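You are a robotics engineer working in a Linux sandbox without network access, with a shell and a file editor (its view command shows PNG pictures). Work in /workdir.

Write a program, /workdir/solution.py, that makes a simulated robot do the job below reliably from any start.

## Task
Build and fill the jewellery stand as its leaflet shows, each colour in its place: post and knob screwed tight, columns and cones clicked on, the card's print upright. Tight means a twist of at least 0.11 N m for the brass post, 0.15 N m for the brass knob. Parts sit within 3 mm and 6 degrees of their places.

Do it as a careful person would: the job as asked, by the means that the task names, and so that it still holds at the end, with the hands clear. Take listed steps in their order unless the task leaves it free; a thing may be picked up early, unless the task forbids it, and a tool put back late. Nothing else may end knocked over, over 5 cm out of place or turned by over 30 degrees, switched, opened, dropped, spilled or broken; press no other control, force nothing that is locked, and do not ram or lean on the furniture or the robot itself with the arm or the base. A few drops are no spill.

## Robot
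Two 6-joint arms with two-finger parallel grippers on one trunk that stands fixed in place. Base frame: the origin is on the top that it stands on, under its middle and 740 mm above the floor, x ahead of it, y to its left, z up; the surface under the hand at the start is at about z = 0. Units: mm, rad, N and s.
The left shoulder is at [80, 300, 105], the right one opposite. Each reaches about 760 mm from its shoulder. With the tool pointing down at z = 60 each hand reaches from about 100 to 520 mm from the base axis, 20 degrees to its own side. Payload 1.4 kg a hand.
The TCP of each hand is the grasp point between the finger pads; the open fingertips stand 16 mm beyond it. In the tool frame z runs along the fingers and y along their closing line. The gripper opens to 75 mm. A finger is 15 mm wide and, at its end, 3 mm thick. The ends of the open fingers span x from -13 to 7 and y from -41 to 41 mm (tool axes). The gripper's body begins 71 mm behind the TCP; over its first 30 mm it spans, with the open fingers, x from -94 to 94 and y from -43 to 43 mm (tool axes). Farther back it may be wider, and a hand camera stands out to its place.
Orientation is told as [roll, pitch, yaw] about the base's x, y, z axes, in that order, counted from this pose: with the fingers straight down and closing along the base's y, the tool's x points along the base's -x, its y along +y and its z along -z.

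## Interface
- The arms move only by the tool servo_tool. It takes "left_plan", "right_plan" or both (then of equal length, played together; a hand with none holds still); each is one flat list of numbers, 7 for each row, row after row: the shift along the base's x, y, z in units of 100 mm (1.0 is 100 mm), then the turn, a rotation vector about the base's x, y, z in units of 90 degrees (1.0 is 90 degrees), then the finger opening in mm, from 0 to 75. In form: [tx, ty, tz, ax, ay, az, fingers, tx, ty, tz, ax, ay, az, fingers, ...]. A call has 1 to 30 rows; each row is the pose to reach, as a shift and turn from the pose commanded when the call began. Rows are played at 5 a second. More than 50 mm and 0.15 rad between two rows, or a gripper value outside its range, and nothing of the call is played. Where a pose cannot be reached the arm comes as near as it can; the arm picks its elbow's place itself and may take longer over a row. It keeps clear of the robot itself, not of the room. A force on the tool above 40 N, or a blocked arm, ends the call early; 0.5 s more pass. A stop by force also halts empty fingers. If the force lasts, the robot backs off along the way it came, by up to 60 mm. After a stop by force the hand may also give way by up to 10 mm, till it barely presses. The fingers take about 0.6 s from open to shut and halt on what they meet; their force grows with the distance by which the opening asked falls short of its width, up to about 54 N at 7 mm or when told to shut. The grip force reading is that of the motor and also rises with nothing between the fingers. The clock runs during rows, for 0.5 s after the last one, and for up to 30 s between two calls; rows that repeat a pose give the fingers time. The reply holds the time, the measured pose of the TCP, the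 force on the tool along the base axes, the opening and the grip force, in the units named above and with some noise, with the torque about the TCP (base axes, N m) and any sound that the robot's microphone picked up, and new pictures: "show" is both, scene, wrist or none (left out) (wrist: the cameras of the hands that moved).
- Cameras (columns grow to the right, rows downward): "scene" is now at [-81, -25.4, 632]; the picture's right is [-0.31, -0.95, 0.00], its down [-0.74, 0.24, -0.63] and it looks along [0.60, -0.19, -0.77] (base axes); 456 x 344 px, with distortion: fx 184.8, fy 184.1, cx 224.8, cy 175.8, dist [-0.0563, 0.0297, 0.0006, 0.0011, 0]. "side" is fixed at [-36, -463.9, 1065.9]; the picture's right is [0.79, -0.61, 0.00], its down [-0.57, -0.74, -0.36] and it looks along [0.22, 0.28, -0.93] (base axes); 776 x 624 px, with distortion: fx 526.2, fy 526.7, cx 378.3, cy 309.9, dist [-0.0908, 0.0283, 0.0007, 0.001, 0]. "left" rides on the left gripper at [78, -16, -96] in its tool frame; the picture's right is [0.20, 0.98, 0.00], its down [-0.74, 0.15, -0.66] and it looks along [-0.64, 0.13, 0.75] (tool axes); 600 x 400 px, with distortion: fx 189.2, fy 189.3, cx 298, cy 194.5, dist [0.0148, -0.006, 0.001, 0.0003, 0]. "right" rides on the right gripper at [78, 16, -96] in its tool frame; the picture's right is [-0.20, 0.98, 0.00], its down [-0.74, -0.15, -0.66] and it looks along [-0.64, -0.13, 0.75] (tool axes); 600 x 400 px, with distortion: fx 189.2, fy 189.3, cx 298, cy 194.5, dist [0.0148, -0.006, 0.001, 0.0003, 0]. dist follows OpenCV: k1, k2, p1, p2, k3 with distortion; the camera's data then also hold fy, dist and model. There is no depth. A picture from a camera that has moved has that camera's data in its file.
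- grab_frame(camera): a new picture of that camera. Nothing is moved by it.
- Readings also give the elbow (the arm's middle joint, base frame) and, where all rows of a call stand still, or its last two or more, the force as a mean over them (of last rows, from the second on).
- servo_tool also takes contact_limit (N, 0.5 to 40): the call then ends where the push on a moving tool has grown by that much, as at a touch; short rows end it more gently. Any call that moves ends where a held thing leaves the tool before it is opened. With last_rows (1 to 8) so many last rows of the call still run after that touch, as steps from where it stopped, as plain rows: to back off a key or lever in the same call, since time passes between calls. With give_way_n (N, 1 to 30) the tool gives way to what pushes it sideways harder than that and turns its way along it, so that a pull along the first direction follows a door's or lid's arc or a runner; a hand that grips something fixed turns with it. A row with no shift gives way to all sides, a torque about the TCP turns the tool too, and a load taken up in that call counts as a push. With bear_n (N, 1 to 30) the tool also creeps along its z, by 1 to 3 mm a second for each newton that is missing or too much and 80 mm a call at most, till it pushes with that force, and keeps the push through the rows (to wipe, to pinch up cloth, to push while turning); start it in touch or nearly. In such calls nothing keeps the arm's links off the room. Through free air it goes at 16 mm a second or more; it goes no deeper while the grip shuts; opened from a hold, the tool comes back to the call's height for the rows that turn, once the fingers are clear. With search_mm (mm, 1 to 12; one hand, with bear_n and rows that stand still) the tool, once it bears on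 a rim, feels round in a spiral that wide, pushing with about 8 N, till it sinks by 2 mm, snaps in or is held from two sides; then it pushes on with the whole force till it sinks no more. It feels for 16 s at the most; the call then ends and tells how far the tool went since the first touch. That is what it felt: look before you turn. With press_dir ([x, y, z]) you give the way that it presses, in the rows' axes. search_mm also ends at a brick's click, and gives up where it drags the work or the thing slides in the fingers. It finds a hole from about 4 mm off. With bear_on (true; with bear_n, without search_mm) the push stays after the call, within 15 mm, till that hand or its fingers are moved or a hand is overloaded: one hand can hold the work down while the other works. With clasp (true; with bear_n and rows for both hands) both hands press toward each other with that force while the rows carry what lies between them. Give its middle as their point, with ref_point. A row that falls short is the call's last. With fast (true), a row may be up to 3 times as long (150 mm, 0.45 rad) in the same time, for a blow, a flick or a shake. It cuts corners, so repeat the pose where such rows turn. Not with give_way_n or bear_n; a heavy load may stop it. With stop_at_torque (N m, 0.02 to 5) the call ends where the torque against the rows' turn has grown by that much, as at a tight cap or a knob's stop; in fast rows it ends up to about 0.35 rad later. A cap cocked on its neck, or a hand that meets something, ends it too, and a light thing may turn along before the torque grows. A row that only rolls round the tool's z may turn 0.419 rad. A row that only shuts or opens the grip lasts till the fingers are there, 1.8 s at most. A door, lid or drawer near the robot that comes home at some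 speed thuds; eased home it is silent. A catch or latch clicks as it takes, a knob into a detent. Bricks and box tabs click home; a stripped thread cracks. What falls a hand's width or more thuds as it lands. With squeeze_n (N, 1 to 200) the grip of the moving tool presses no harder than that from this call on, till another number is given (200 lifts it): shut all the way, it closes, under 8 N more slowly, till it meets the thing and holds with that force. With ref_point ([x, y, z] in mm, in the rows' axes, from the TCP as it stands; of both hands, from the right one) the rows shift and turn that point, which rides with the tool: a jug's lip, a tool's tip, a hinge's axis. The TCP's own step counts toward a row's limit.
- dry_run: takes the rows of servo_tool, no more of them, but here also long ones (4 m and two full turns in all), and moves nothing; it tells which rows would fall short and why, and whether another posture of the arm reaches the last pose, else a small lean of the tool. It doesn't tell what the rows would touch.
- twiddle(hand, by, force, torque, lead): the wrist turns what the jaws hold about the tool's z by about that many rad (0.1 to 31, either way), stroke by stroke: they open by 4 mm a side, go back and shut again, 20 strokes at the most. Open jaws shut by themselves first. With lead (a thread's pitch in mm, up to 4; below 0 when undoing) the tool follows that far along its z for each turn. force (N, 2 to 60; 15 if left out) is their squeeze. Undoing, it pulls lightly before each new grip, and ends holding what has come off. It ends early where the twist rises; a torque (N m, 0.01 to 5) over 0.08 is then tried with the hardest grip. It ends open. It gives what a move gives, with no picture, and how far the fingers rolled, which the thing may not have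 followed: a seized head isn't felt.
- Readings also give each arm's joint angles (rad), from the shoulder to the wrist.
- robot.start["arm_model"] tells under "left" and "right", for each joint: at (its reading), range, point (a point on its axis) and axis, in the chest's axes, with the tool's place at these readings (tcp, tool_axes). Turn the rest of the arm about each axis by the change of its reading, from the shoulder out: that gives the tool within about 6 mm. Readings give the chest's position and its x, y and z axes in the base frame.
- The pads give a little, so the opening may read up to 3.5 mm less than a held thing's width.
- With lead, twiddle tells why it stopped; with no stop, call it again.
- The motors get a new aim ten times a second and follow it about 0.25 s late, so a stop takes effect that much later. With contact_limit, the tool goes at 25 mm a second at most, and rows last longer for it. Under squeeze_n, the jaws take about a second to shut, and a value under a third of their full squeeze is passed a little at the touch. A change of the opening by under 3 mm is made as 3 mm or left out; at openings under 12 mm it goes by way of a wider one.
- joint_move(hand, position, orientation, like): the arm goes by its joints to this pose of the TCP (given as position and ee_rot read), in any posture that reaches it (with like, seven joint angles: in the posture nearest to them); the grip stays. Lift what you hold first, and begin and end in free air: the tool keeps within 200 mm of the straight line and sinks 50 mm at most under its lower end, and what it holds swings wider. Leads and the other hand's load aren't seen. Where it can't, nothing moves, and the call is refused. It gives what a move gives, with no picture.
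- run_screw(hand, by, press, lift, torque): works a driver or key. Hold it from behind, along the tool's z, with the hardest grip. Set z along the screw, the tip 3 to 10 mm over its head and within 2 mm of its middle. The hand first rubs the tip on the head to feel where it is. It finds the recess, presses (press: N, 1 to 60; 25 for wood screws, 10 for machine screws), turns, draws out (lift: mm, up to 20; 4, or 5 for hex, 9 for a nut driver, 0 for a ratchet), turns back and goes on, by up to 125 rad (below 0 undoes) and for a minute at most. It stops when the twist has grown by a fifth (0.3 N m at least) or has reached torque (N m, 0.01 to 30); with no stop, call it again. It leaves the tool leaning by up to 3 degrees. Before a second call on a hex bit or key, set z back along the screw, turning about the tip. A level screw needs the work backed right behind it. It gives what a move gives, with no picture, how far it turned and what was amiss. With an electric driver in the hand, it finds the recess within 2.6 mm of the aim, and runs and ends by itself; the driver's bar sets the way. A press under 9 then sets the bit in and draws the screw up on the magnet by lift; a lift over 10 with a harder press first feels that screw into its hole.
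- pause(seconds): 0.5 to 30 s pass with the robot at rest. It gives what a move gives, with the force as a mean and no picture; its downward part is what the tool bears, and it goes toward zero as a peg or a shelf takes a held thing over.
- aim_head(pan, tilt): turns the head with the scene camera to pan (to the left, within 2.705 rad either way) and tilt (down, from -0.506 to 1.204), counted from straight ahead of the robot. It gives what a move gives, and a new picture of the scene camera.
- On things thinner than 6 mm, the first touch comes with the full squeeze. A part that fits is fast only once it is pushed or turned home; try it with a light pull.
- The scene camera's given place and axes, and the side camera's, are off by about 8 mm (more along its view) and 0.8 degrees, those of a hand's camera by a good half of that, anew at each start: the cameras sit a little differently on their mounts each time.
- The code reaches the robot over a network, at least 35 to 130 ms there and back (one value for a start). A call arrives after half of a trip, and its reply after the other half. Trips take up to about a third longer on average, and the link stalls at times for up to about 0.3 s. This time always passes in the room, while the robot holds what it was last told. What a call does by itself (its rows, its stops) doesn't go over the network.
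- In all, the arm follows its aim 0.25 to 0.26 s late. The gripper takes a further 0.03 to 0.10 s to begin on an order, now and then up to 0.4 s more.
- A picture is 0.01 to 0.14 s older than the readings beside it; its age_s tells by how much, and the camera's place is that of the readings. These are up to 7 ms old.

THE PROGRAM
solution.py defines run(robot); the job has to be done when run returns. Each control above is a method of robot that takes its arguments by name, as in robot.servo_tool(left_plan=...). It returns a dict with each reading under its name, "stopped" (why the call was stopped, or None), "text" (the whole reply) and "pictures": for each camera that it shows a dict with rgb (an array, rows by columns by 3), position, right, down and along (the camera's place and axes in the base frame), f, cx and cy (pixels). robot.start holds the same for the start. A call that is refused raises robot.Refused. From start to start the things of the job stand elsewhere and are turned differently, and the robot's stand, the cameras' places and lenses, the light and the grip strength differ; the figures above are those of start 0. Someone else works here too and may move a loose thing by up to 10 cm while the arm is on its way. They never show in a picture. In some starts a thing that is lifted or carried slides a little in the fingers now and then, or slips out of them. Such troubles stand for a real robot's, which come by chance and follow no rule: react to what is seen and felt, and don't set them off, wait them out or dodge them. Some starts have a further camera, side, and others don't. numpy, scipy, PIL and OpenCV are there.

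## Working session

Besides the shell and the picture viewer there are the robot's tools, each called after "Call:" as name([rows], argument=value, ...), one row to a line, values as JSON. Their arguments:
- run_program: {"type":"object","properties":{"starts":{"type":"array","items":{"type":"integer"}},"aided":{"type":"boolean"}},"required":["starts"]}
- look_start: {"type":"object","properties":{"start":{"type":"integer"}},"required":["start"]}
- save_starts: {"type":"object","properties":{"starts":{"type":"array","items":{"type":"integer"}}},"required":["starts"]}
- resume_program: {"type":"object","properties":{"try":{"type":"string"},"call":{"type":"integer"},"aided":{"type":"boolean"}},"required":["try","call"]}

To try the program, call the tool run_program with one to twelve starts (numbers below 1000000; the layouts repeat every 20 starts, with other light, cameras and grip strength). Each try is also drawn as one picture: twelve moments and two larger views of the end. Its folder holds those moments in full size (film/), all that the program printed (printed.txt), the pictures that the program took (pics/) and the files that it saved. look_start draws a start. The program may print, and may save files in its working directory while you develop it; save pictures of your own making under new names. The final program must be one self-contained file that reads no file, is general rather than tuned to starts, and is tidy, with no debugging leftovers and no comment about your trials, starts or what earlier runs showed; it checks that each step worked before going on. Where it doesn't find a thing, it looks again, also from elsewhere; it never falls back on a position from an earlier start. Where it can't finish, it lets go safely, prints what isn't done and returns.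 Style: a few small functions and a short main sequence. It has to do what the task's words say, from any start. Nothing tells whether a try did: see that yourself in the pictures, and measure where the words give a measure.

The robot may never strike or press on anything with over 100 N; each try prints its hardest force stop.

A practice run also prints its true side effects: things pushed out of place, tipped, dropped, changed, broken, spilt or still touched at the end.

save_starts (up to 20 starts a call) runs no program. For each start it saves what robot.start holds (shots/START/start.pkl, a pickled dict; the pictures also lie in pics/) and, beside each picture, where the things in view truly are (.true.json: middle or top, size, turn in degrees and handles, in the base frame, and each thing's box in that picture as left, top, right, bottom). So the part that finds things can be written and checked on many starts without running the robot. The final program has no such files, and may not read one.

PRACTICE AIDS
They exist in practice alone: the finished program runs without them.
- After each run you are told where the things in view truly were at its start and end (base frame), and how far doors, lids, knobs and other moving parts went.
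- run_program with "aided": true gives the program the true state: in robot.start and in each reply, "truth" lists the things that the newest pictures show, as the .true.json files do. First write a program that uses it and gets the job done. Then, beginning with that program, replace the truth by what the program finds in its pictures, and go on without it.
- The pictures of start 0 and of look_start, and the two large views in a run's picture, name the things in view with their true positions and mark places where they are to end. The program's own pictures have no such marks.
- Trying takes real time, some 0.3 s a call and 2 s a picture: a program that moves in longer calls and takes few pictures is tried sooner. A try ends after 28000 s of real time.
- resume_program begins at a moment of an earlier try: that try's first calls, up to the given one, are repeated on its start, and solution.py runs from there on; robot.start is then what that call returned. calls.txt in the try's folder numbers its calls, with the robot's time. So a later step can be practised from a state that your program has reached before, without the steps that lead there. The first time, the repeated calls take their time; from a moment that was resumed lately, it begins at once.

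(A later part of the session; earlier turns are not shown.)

View /workdir/v/scenes0.png

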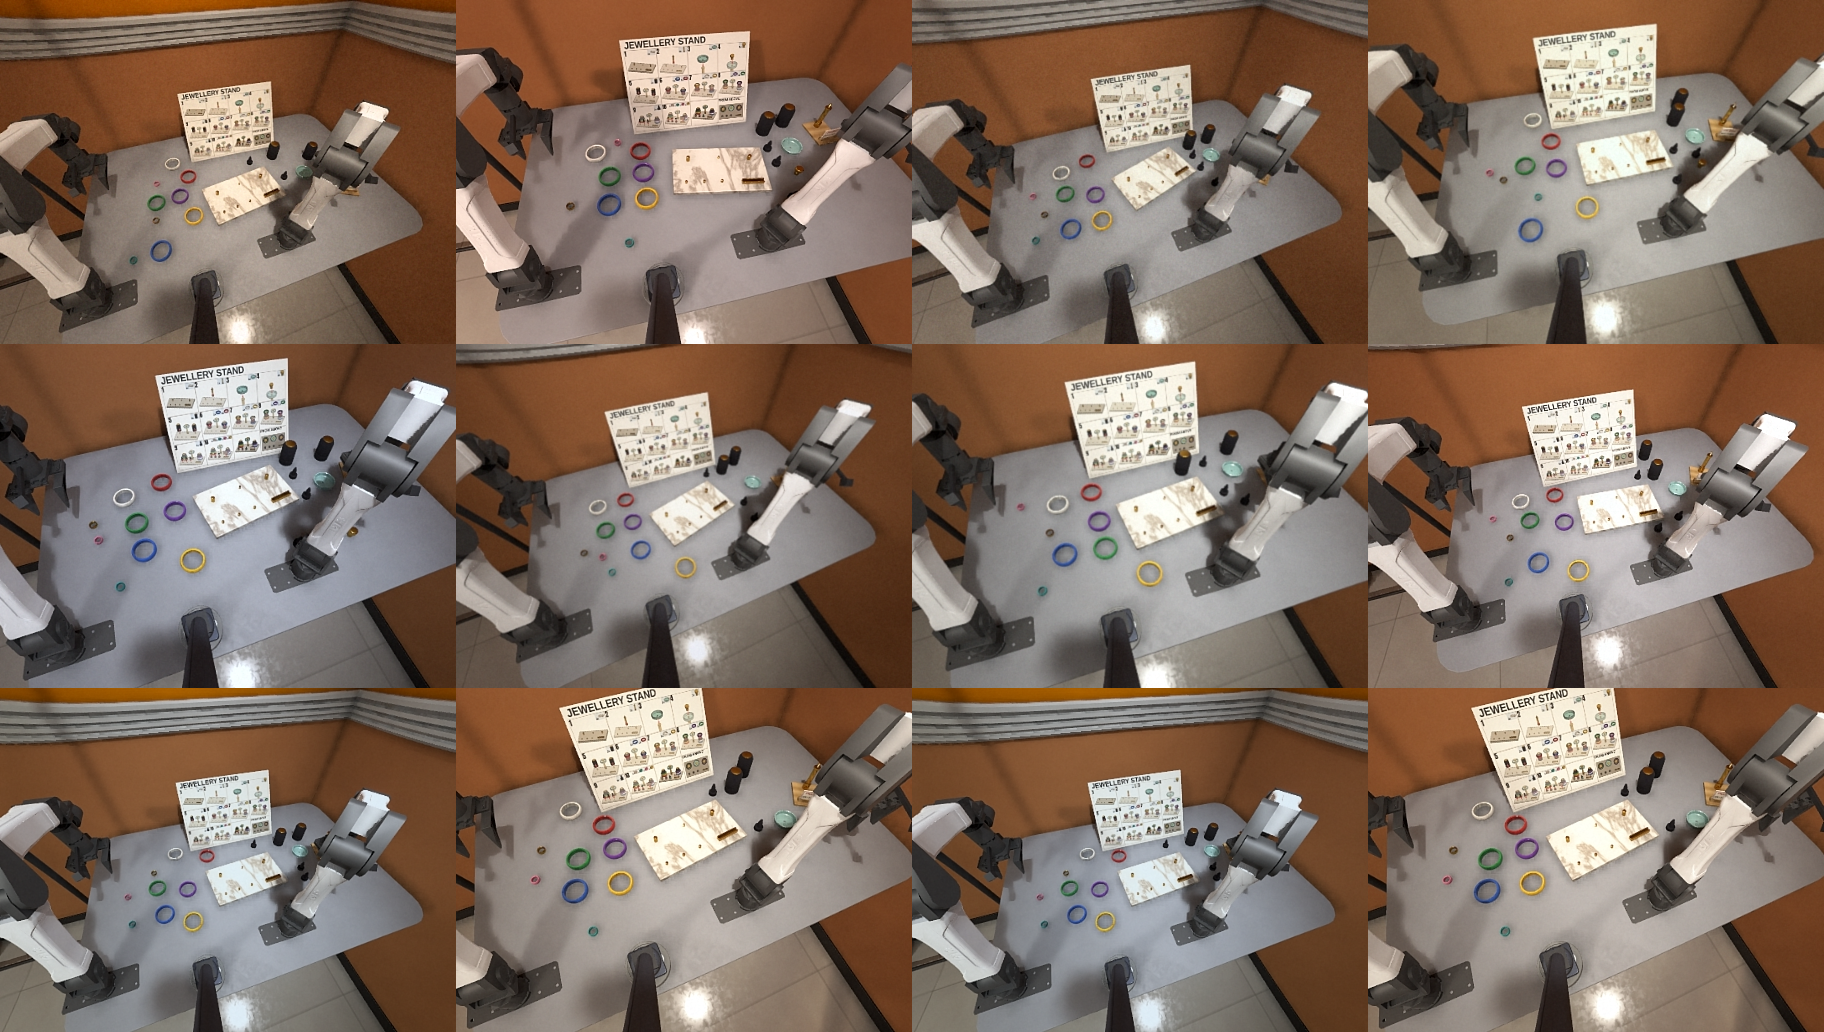

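View /workdir/v/a.png

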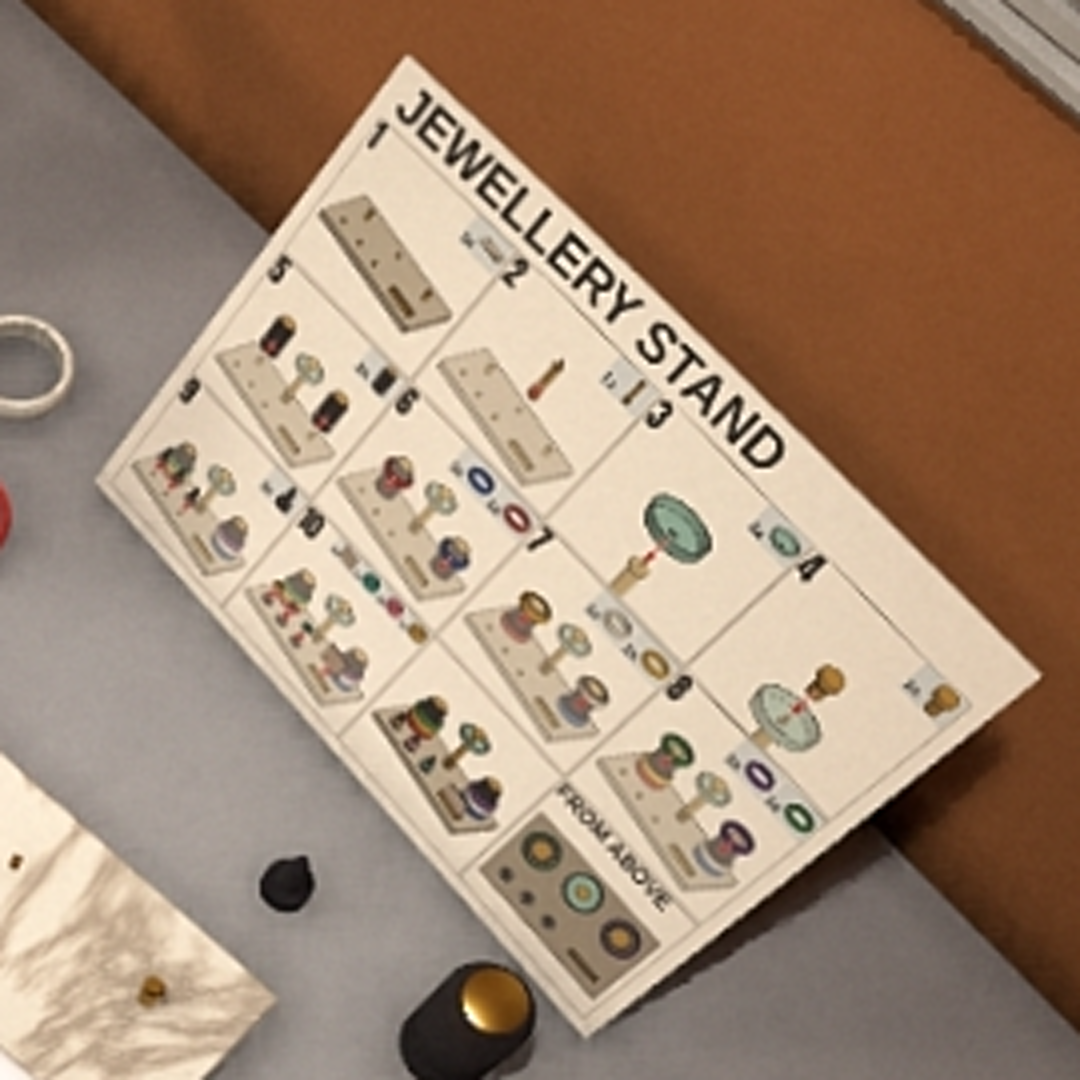

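```bash
cd /workdir; python3 -c "
import cv2, numpy as np, pickle, json, glob
for i in range(20):
    d={}
    for f in glob.glob(f'shots/{i}/pics/*.true.json'):
        for t in json.load(open(f))['things']:
            d[(t['name'],tuple(t['centre']))]=t
    print(i)
    print('  '+'; '.join(f\"{k[0]} {k[1][0]:.0f},{k[1][1]:.0f}\"+(f\" yaw {t['yaw']}\" if k[0] in('marble base','price card') else '') for k,t in sorted(d.items())))
names={}
for f in glob.glob(f'shots/*/pics/*.true.json'):
    for t in json.load(open(f))['things']:
        names.setdefault(t['name'],set()).add((tuple(t['size']),tuple(t['foot_top_z']),tuple(sorted(t.keys()))))
for n,v in names.items(): print(n,v)
"
```

```text
0
  bangle column 391,-604; bangle column 446,-439; blue bangle 155,117; gold ring 272,124; green bangle 348,115; marble base 284,-228 yaw -83.0; pink ring 446,106; price card 164,-647 yaw -117.0; purple bangle 351,21; red bangle 440,-31; ring cone 155,-427; ring cone 311,-429; teal ring 152,208; trinket dish 305,-525; white bangle 536,25; yellow bangle 246,-14
1
  bangle column 447,-445; bangle column 473,-536; blue bangle 251,119; gold ring 270,233; green bangle 351,113; marble base 306,-234 yaw -99.0; pink ring 491,81; price card 364,-662 yaw -85.0; purple bangle 345,7; red bangle 435,6; ring cone 166,-424; ring cone 297,-431; teal ring 127,72; trinket dish 352,-512; white bangle 454,155; yellow bangle 249,8
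2
  bangle column 438,-447; bangle column 446,-546; blue bangle 212,112; gold ring 297,196; green bangle 359,114; marble base 328,-236 yaw -73.0; pink ring 390,234; price card 182,-661 yaw -53.0; purple bangle 318,5; red bangle 496,6; ring cone 218,-448; ring cone 305,-435; teal ring 210,230; trinket dish 349,-510; white bangle 463,116; yellow bangle 207,5
3
  bangle column 456,-467; bangle column 534,-518; blue bangle 130,104; gold ring 315,181; green bangle 356,108; marble base 329,-227 yaw -88.0; pink ring 353,226; price card 342,-629 yaw -107.0; purple bangle 325,5; red bangle 444,10; ring cone 202,-375; ring cone 321,-412; teal ring 232,75; trinket dish 363,-514; white bangle 561,68; yellow bangle 166,-68
4
  bangle column 431,-581; bangle column 450,-445; blue bangle 252,96; gold ring 388,233; green bangle 350,104; marble base 330,-241 yaw -80.0; pink ring 328,220; price card 281,-639 yaw -110.0; purple bangle 356,-15; red bangle 486,3; ring cone 134,-326; ring cone 282,-435; teal ring 169,173; trinket dish 315,-521; white bangle 459,130; yellow bangle 179,-26
5
  bangle column 477,-446; bangle column 513,-529; blue bangle 221,7; gold ring 283,198; green bangle 347,111; marble base 311,-228 yaw -74.0; pink ring 244,138; price card 262,-669 yaw -96.0; purple bangle 346,6; red bangle 464,9; ring cone 191,-436; ring cone 274,-440; teal ring 179,117; trinket dish 355,-535; white bangle 466,122; yellow bangle 106,-114
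6
  bangle column 453,-336; bangle column 506,-543; blue bangle 236,102; gold ring 322,137; green bangle 225,-13; marble base 297,-234 yaw -82.0; pink ring 447,222; purple bangle 319,-13; red bangle 439,-10; ring cone 265,-482; ring cone 318,-435; ring cone 461,-424; teal ring 149,172; trinket dish 402,-510; white bangle 418,102; yellow bangle 117,-110
7
  bangle column 445,-444; bangle column 572,-454; blue bangle 179,84; gold ring 298,172; green bangle 352,95; marble base 317,-242 yaw -92.0; pink ring 397,232; price card 355,-627 yaw -117.0; purple bangle 311,-27; red bangle 446,-14; ring cone 195,-349; ring cone 221,-446; teal ring 140,184; trinket dish 346,-504; white bangle 448,121; yellow bangle 118,-36
8
  bangle column 451,-464; bangle column 458,-576; blue bangle 231,104; gold ring 432,131; green bangle 351,122; marble base 301,-236 yaw -85.0; pink ring 344,237; price card 298,-638 yaw -105.0; purple bangle 312,6; red bangle 460,-107; ring cone 226,-472; ring cone 279,-486; teal ring 227,220; trinket dish 364,-531; white bangle 512,29; yellow bangle 175,10
9
  bangle column 440,-453; bangle column 498,-527; blue bangle 254,124; gold ring 425,196; green bangle 351,97; marble base 299,-235 yaw -82.0; pink ring 331,224; price card 289,-665 yaw -121.0; purple bangle 346,-11; red bangle 445,-1; ring cone 124,-391; ring cone 256,-450; teal ring 129,104; trinket dish 247,-544; white bangle 543,86; yellow bangle 230,4
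10
  bangle column 439,-426; bangle column 491,-517; blue bangle 180,87; gold ring 388,232; green bangle 339,106; marble base 296,-236 yaw -86.0; pink ring 422,92; price card 208,-640 yaw -80.0; purple bangle 287,-26; red bangle 450,-35; ring cone 116,-368; ring cone 291,-456; teal ring 182,193; trinket dish 215,-522; white bangle 505,83; yellow bangle 129,-128
11
  bangle column 446,-440; bangle column 458,-543; blue bangle 206,122; gold ring 421,209; green bangle 346,111; marble base 333,-231 yaw -92.0; pink ring 349,191; price card 266,-663 yaw -104.0; purple bangle 342,-19; red bangle 450,-4; ring cone 169,-301; ring cone 322,-419; teal ring 184,225; trinket dish 328,-524; white bangle 454,138; yellow bangle 143,7
12
  bangle column 444,-465; bangle column 488,-550; blue bangle 141,106; gold ring 232,141; green bangle 351,109; marble base 295,-244 yaw -98.0; pink ring 305,182; price card 209,-637 yaw -130.0; purple bangle 367,-17; red bangle 520,0; ring cone 223,-442; ring cone 289,-437; teal ring 252,188; trinket dish 385,-560; white bangle 460,124; yellow bangle 204,-6
13
  bangle column 441,-365; bangle column 463,-468; blue bangle 133,70; gold ring 216,126; green bangle 347,117; marble base 259,-238 yaw -81.0; pink ring 419,155; price card 321,-648 yaw -76.0; purple bangle 355,-3; red bangle 449,-44; ring cone 179,-460; ring cone 311,-433; teal ring 296,234; trinket dish 288,-507; white bangle 483,70; yellow bangle 239,-9
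14
  bangle column 448,-422; bangle column 476,-561; blue bangle 132,103; gold ring 206,130; green bangle 352,95; marble base 302,-236 yaw -88.0; pink ring 326,192; price card 211,-629 yaw -110.0; purple bangle 341,-23; red bangle 464,-4; ring cone 135,-336; ring cone 199,-425; teal ring 255,194; trinket dish 376,-543; white bangle 467,138; yellow bangle 191,-17
15
  bangle column 420,-585; bangle column 430,-447; blue bangle 118,91; gold ring 304,195; green bangle 351,112; marble base 292,-240 yaw -81.0; pink ring 498,170; price card 229,-635 yaw -92.0; purple bangle 291,-3; red bangle 444,-18; ring cone 139,-343; ring cone 306,-440; teal ring 253,238; trinket dish 316,-514; white bangle 539,95; yellow bangle 174,-16
16
  bangle column 422,-536; bangle column 467,-407; blue bangle 229,107; gold ring 414,133; green bangle 336,127; marble base 309,-233 yaw -78.0; pink ring 427,192; price card 326,-661 yaw -95.0; purple bangle 345,-4; red bangle 447,0; ring cone 145,-334; ring cone 293,-433; teal ring 233,189; trinket dish 288,-515; white bangle 565,19; yellow bangle 205,-14
17
  bangle column 422,-518; bangle column 456,-391; blue bangle 225,116; gold ring 290,233; green bangle 339,123; marble base 264,-248 yaw -95.0; pink ring 409,217; price card 236,-662 yaw -69.0; purple bangle 341,-19; red bangle 447,-59; ring cone 254,-442; ring cone 329,-438; teal ring 155,114; trinket dish 305,-525; white bangle 494,123; yellow bangle 169,-6
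18
  bangle column 456,-537; bangle column 491,-465; blue bangle 158,127; gold ring 353,234; green bangle 336,126; marble base 324,-242 yaw -81.0; pink ring 406,153; price card 400,-656 yaw -81.0; purple bangle 256,16; red bangle 453,-12; ring cone 178,-329; ring cone 216,-440; teal ring 188,226; trinket dish 248,-549; white bangle 504,111; yellow bangle 135,0
19
  bangle column 457,-410; bangle column 484,-530; blue bangle 200,117; gold ring 429,158; green bangle 355,92; marble base 286,-233 yaw -108.0; pink ring 369,233; price card 300,-659 yaw -82.0; purple bangle 341,-6; red bangle 449,5; ring cone 277,-481; ring cone 326,-435; teal ring 220,199; trinket dish 384,-519; white bangle 499,98; yellow bangle 207,8
marble base {((300.0, 170.0, 38.0), (0.0, 38.0), ('centre', 'foot_top_z', 'name', 'size', 'tilt', 'yaw')), ((300.0, 170.0, 38.0), (0.0, 38.0), ('box', 'centre', 'foot_top_z', 'name', 'size', 'tilt', 'yaw'))}
red bangle {((70.0, 70.0, 16.0), (0.0, 16.0), ('box', 'centre', 'foot_top_z', 'name', 'size', 'tilt', 'yaw')), ((70.0, 70.0, 16.0), (0.0, 16.0), ('centre', 'foot_top_z', 'name', 'size', 'tilt', 'yaw'))}
yellow bangle {((70.0, 70.0, 16.0), (0.0, 16.0), ('box', 'centre', 'foot_top_z', 'name', 'size', 'tilt', 'yaw')), ((70.0, 70.0, 16.0), (0.0, 16.0), ('centre', 'foot_top_z', 'name', 'size', 'tilt', 'yaw'))}
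green bangle {((70.0, 70.0, 16.0), (0.0, 16.0), ('box', 'centre', 'foot_top_z', 'name', 'size', 'tilt', 'yaw')), ((70.0, 70.0, 16.0), (0.0, 16.0), ('centre', 'foot_top_z', 'name', 'size', 'tilt', 'yaw'))}
blue bangle {((70.0, 70.0, 16.0), (0.0, 16.0), ('box', 'centre', 'foot_top_z', 'name', 'size', 'tilt', 'yaw')), ((70.0, 70.0, 16.0), (0.0, 16.0), ('centre', 'foot_top_z', 'name', 'size', 'tilt', 'yaw'))}
white bangle {((70.0, 70.0, 16.0), (0.0, 16.0), ('box', 'centre', 'foot_top_z', 'name', 'size', 'tilt', 'yaw')), ((70.0, 70.0, 16.0), (0.0, 16.0), ('centre', 'foot_top_z', 'name', 'size', 'tilt', 'yaw'))}
purple bangle {((70.0, 70.0, 16.0), (0.0, 16.0), ('box', 'centre', 'foot_top_z', 'name', 'size', 'tilt', 'yaw')), ((70.0, 70.0, 16.0), (0.0, 16.0), ('centre', 'foot_top_z', 'name', 'size', 'tilt', 'yaw'))}
gold ring {((24.0, 23.0, 10.0), (0.0, 10.0), ('box', 'centre', 'foot_top_z', 'name', 'size', 'tilt', 'yaw')), ((24.0, 23.0, 10.0), (0.0, 10.0), ('centre', 'foot_top_z', 'name', 'size', 'tilt', 'yaw'))}
pink ring {((24.0, 23.0, 10.0), (0.0, 10.0), ('box', 'centre', 'foot_top_z', 'name', 'size', 'tilt', 'yaw')), ((24.0, 23.0, 10.0), (0.0, 10.0), ('centre', 'foot_top_z', 'name', 'size', 'tilt', 'yaw'))}
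teal ring {((24.0, 23.0, 10.0), (0.0, 10.0), ('box', 'centre', 'foot_top_z', 'name', 'size', 'tilt', 'yaw')), ((24.0, 23.0, 10.0), (0.0, 10.0), ('centre', 'foot_top_z', 'name', 'size', 'tilt', 'yaw'))}
trinket dish {((72.0, 72.0, 16.0), (0.0, 17.0), ('centre', 'foot_top_z', 'name', 'size', 'tilt', 'yaw')), ((72.0, 72.0, 16.0), (0.0, 17.0), ('box', 'centre', 'foot_top_z', 'name', 'size', 'tilt', 'yaw'))}
price card {((60.0, 3.0, 45.0), (8.0, 53.0), ('centre', 'foot_top_z', 'name', 'size', 'tilt', 'yaw')), ((60.0, 3.0, 45.0), (8.0, 53.0), ('box', 'centre', 'foot_top_z', 'name', 'size', 'tilt', 'yaw'))}
bangle column {((50.0, 50.0, 82.0), (0.0, 82.0), ('box', 'centre', 'foot_top_z', 'name', 'size', 'tilt', 'yaw')), ((50.0, 50.0, 82.0), (0.0, 82.0), ('centre', 'foot_top_z', 'name', 'size', 'tilt', 'yaw'))}
ring cone {((28.0, 27.0, 44.0), (0.0, 44.0), ('box', 'centre', 'foot_top_z', 'name', 'size', 'tilt', 'yaw')), ((28.0, 27.0, 44.0), (0.0, 44.0), ('centre', 'foot_top_z', 'name', 'size', 'tilt', 'yaw'))}
```

Call:
look_start(start=10)

```text
time: 0.0
left_position: [397.6, 294.7, 124.3]
left_ee_rot: [-0.01, 0.012, 0.007]
left_force: [0.7, -0.8, -0.4]
left_moment: [0.0, -0.04, -0.01]
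left_grip_width: 75.1
left_grip_force: 0.2
left_joint angles: [0.009, 0.445, 0.0, 1.285, 1.426, 1.56, 0.014]
left_elbow: [193.9, 299.1, 343.0]
right_position: [397.4, -293.9, 124.9]
right_ee_rot: [0.012, 0.012, -0.005]
right_force: [-0.5, 0.8, -0.9]
right_moment: [0.0, 0.03, -0.01]
right_grip_width: 75.1
right_grip_force: 0.1
right_joint angles: [0.01, 0.442, 0.0, 1.286, 1.426, 1.559, 0.016]
right_elbow: [193.0, -299.1, 343.9]
chest position: [-0.0, 0.2, 105.0]
chest axes: [[1.0, 0.0, 0.0], [0.0, 1.0, 0.0], [0.0, 0.0, 1.0]]
head pan, tilt: [-0.356, 0.995]
pictures: runs/002_start10/pics/000_scene.png, runs/002_start10/pics/000_right.png, runs/002_start10/pics/000_left.png, runs/002_start10/pics/000_side.png
```

View /workdir/runs/002_start10/pics/000_side.png

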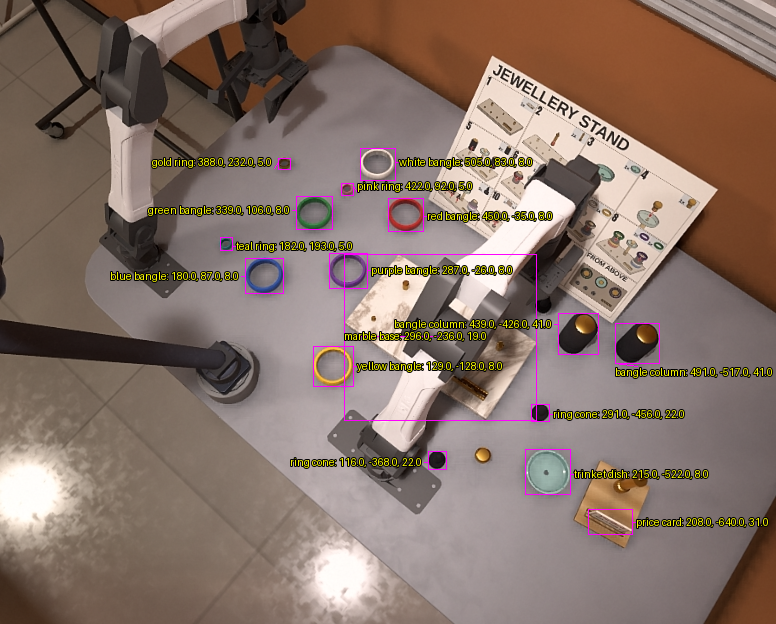

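```bash
cd /workdir; cat > lib0.py <<'E'
import cv2, numpy as np, pickle, json, glob
def load(i): return pickle.load(open(f'shots/{i}/start.pkl','rb'))
def leaflet_quad(im):
    g=cv2.cvtColor(im,cv2.COLOR_RGB2GRAY)
    return g
E
python3 -c "
from lib0 import *
ims=[load(i)['pictures']['side']['rgb'][:,:,::-1] for i in range(20)]
for k in range(1):
  g=np.vstack([np.hstack(ims[1+r*3:1+r*3+3]) for r in range(2)])
  cv2.imwrite(f'v/sides{k}.png',g)
for i in range(20): print(load(i)['pictures']['side']['position'],load(i)['pictures']['side']['f'])
"
```

```text
[ -36.  -463.9 1065.9] 526.2
[-118.5  177.2 1379. ] 771.4
[  65.1 -348.4 1108.7] 509.4
[  23.3 -175.6 1104.7] 568.1
[  55.2  -90.1 1099.2] 592.1
[  48.5  -11.9 1099.3] 573.8
[ -22.3   43.  1050.8] 593.2
[  35.9  -93.5 1094.1] 496.2
[ 401.5  -45.7 1103.4] 582.5
[ 380.9  -67.9 1480.1] 762.1
[ -67.9 -403.  1058.6] 626.8
[-154.1 -232.4 1434.1] 771.4
[ -36.2  -75.6 1103.9] 709.2
[  32.3 -283.4 1130.7] 622.8
[ 393.   -15.2 1111.3] 590.4
[ 369.4 -135.1 1124.8] 551.2
[  77.1  117.  1052.9] 550.0
[  71.8 -392.6 1101.5] 503.4
[-111.5 -321.3 1453.8] 771.4
[ 471.8  -98.3 1469. ] 771.4
```

View /workdir/v/sides0.png

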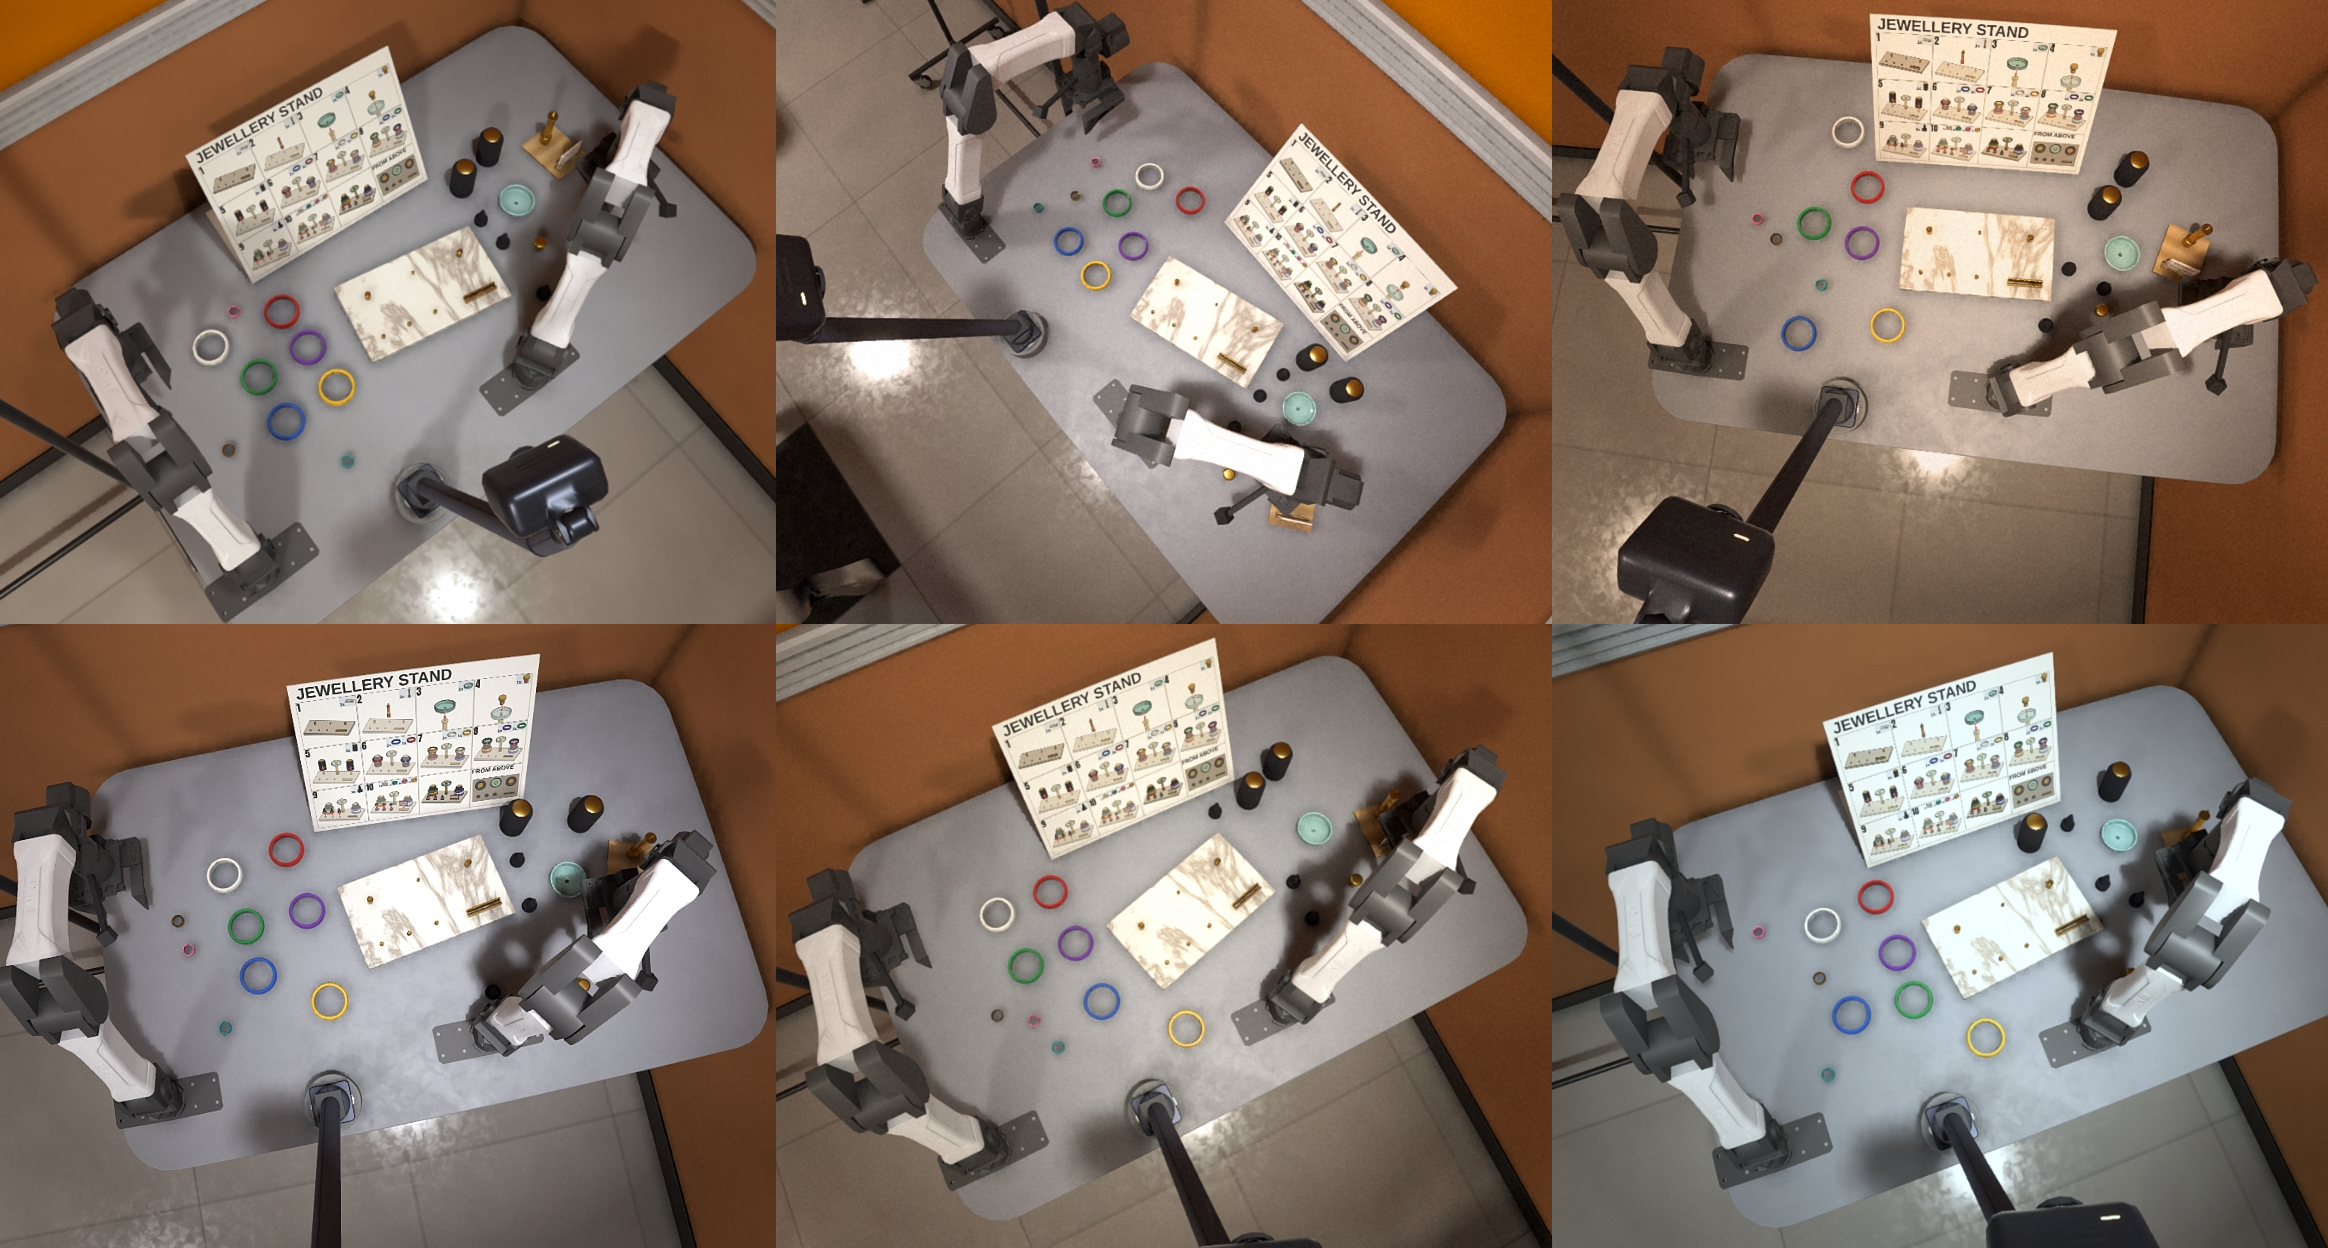

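```bash
cd /workdir; cat > leaf.py <<'E'
from lib0 import *
def und(p):
    K=np.array([[p['f'],0,p['cx']],[0,p['fy'],p['cy']],[0,0,1]])
    return cv2.resize(cv2.undistort(p['rgb'],K,p['dist']),None,fx=2,fy=2,interpolation=cv2.INTER_CUBIC)
ims=[und(load(i)['pictures']['side']) for i in range(20)]
# reference from start 3
ref=ims[3]
src=np.float32([[318,14],[565,30],[527,172],[324,160]])*2
p=load(3)['pictures']['side']
K=np.array([[p['f'],0,p['cx']],[0,p['fy'],p['cy']],[0,0,1]])
src=cv2.undistortPoints((src/2).reshape(-1,1,2),K,p['dist'],P=K).reshape(-1,2)*2
W,H=1200,900
dst=np.float32([[0,0],[W,0],[W,H],[0,H]])
H0=cv2.getPerspectiveTransform(src.astype(np.float32),dst)
R=cv2.warpPerspective(ref,H0,(W,H),flags=cv2.INTER_CUBIC)
sift=cv2.SIFT_create()
m=np.zeros(ref.shape[:2],np.uint8); cv2.fillPoly(m,[src.astype(np.int32)],255)
k0,d0=sift.detectAndCompute(cv2.cvtColor(ref,cv2.COLOR_RGB2GRAY),m)
out=[]
for i,im in enumerate(ims):
    k,d=sift.detectAndCompute(cv2.cvtColor(im,cv2.COLOR_RGB2GRAY),None)
    mm=[a for a,b in cv2.BFMatcher().knnMatch(d0,d,k=2) if a.distance<0.8*b.distance]
    Hh,inl=cv2.findHomography(np.float32([k[a.trainIdx].pt for a in mm]),np.float32([k0[a.queryIdx].pt for a in mm]),cv2.RANSAC,2)
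    w=cv2.warpPerspective(im,H0@Hh,(W,H),flags=cv2.INTER_CUBIC)
    try:
        g0=cv2.GaussianBlur(cv2.cvtColor(R,cv2.COLOR_RGB2GRAY),(0,0),2);g1=cv2.GaussianBlur(cv2.cvtColor(w,cv2.COLOR_RGB2GRAY),(0,0),2)
        cc,M=cv2.findTransformECC(g0,g1,np.eye(3,dtype=np.float32),cv2.MOTION_HOMOGRAPHY,(3,50,1e-5))
        w=cv2.warpPerspective(im,np.linalg.inv(M)@H0@Hh,(W,H),flags=cv2.INTER_CUBIC)
    except Exception as e: cc=0
    print(i,inl.sum(),cc)
    out.append(w)
out=np.array(out)
cv2.imwrite('v/leaf_med.png',cv2.resize(np.median(out,0).astype(np.uint8)[:,:,::-1],None,fx=1.4,fy=1.4))
t=[cv2.resize(o[340:,300:],(450,280),interpolation=cv2.INTER_AREA)[:,:,::-1] for o in out]
cv2.imwrite('v/leaf_all.png',np.vstack([np.hstack(t[r*4:r*4+4]) for r in range(5)]))
E
python3 leaf.py
```

```text
0 375 0.9779271900530537
1 353 0.9639669234388994
2 330 0.9715344795380886
3 1166 0.9999999984882946
4 304 0.9588976290817789
5 363 0.9812764361462794
6 374 0.9795967069492276
7 310 0.9607085407592738
8 205 0.9828422442599463
9 115 0.9774143436378678
10 259 0.4690485713301517
11 316 0.9737040291490484
12 368 0.9676341917500026
13 367 0.9800434366108322
14 6 0.23654444342607298
15 222 0.40629451627926033
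16 309 0.9743368502770203
17 362 0.9775517788184038
18 336 0.9725495551511982
19 56 0.7802084729777767
```

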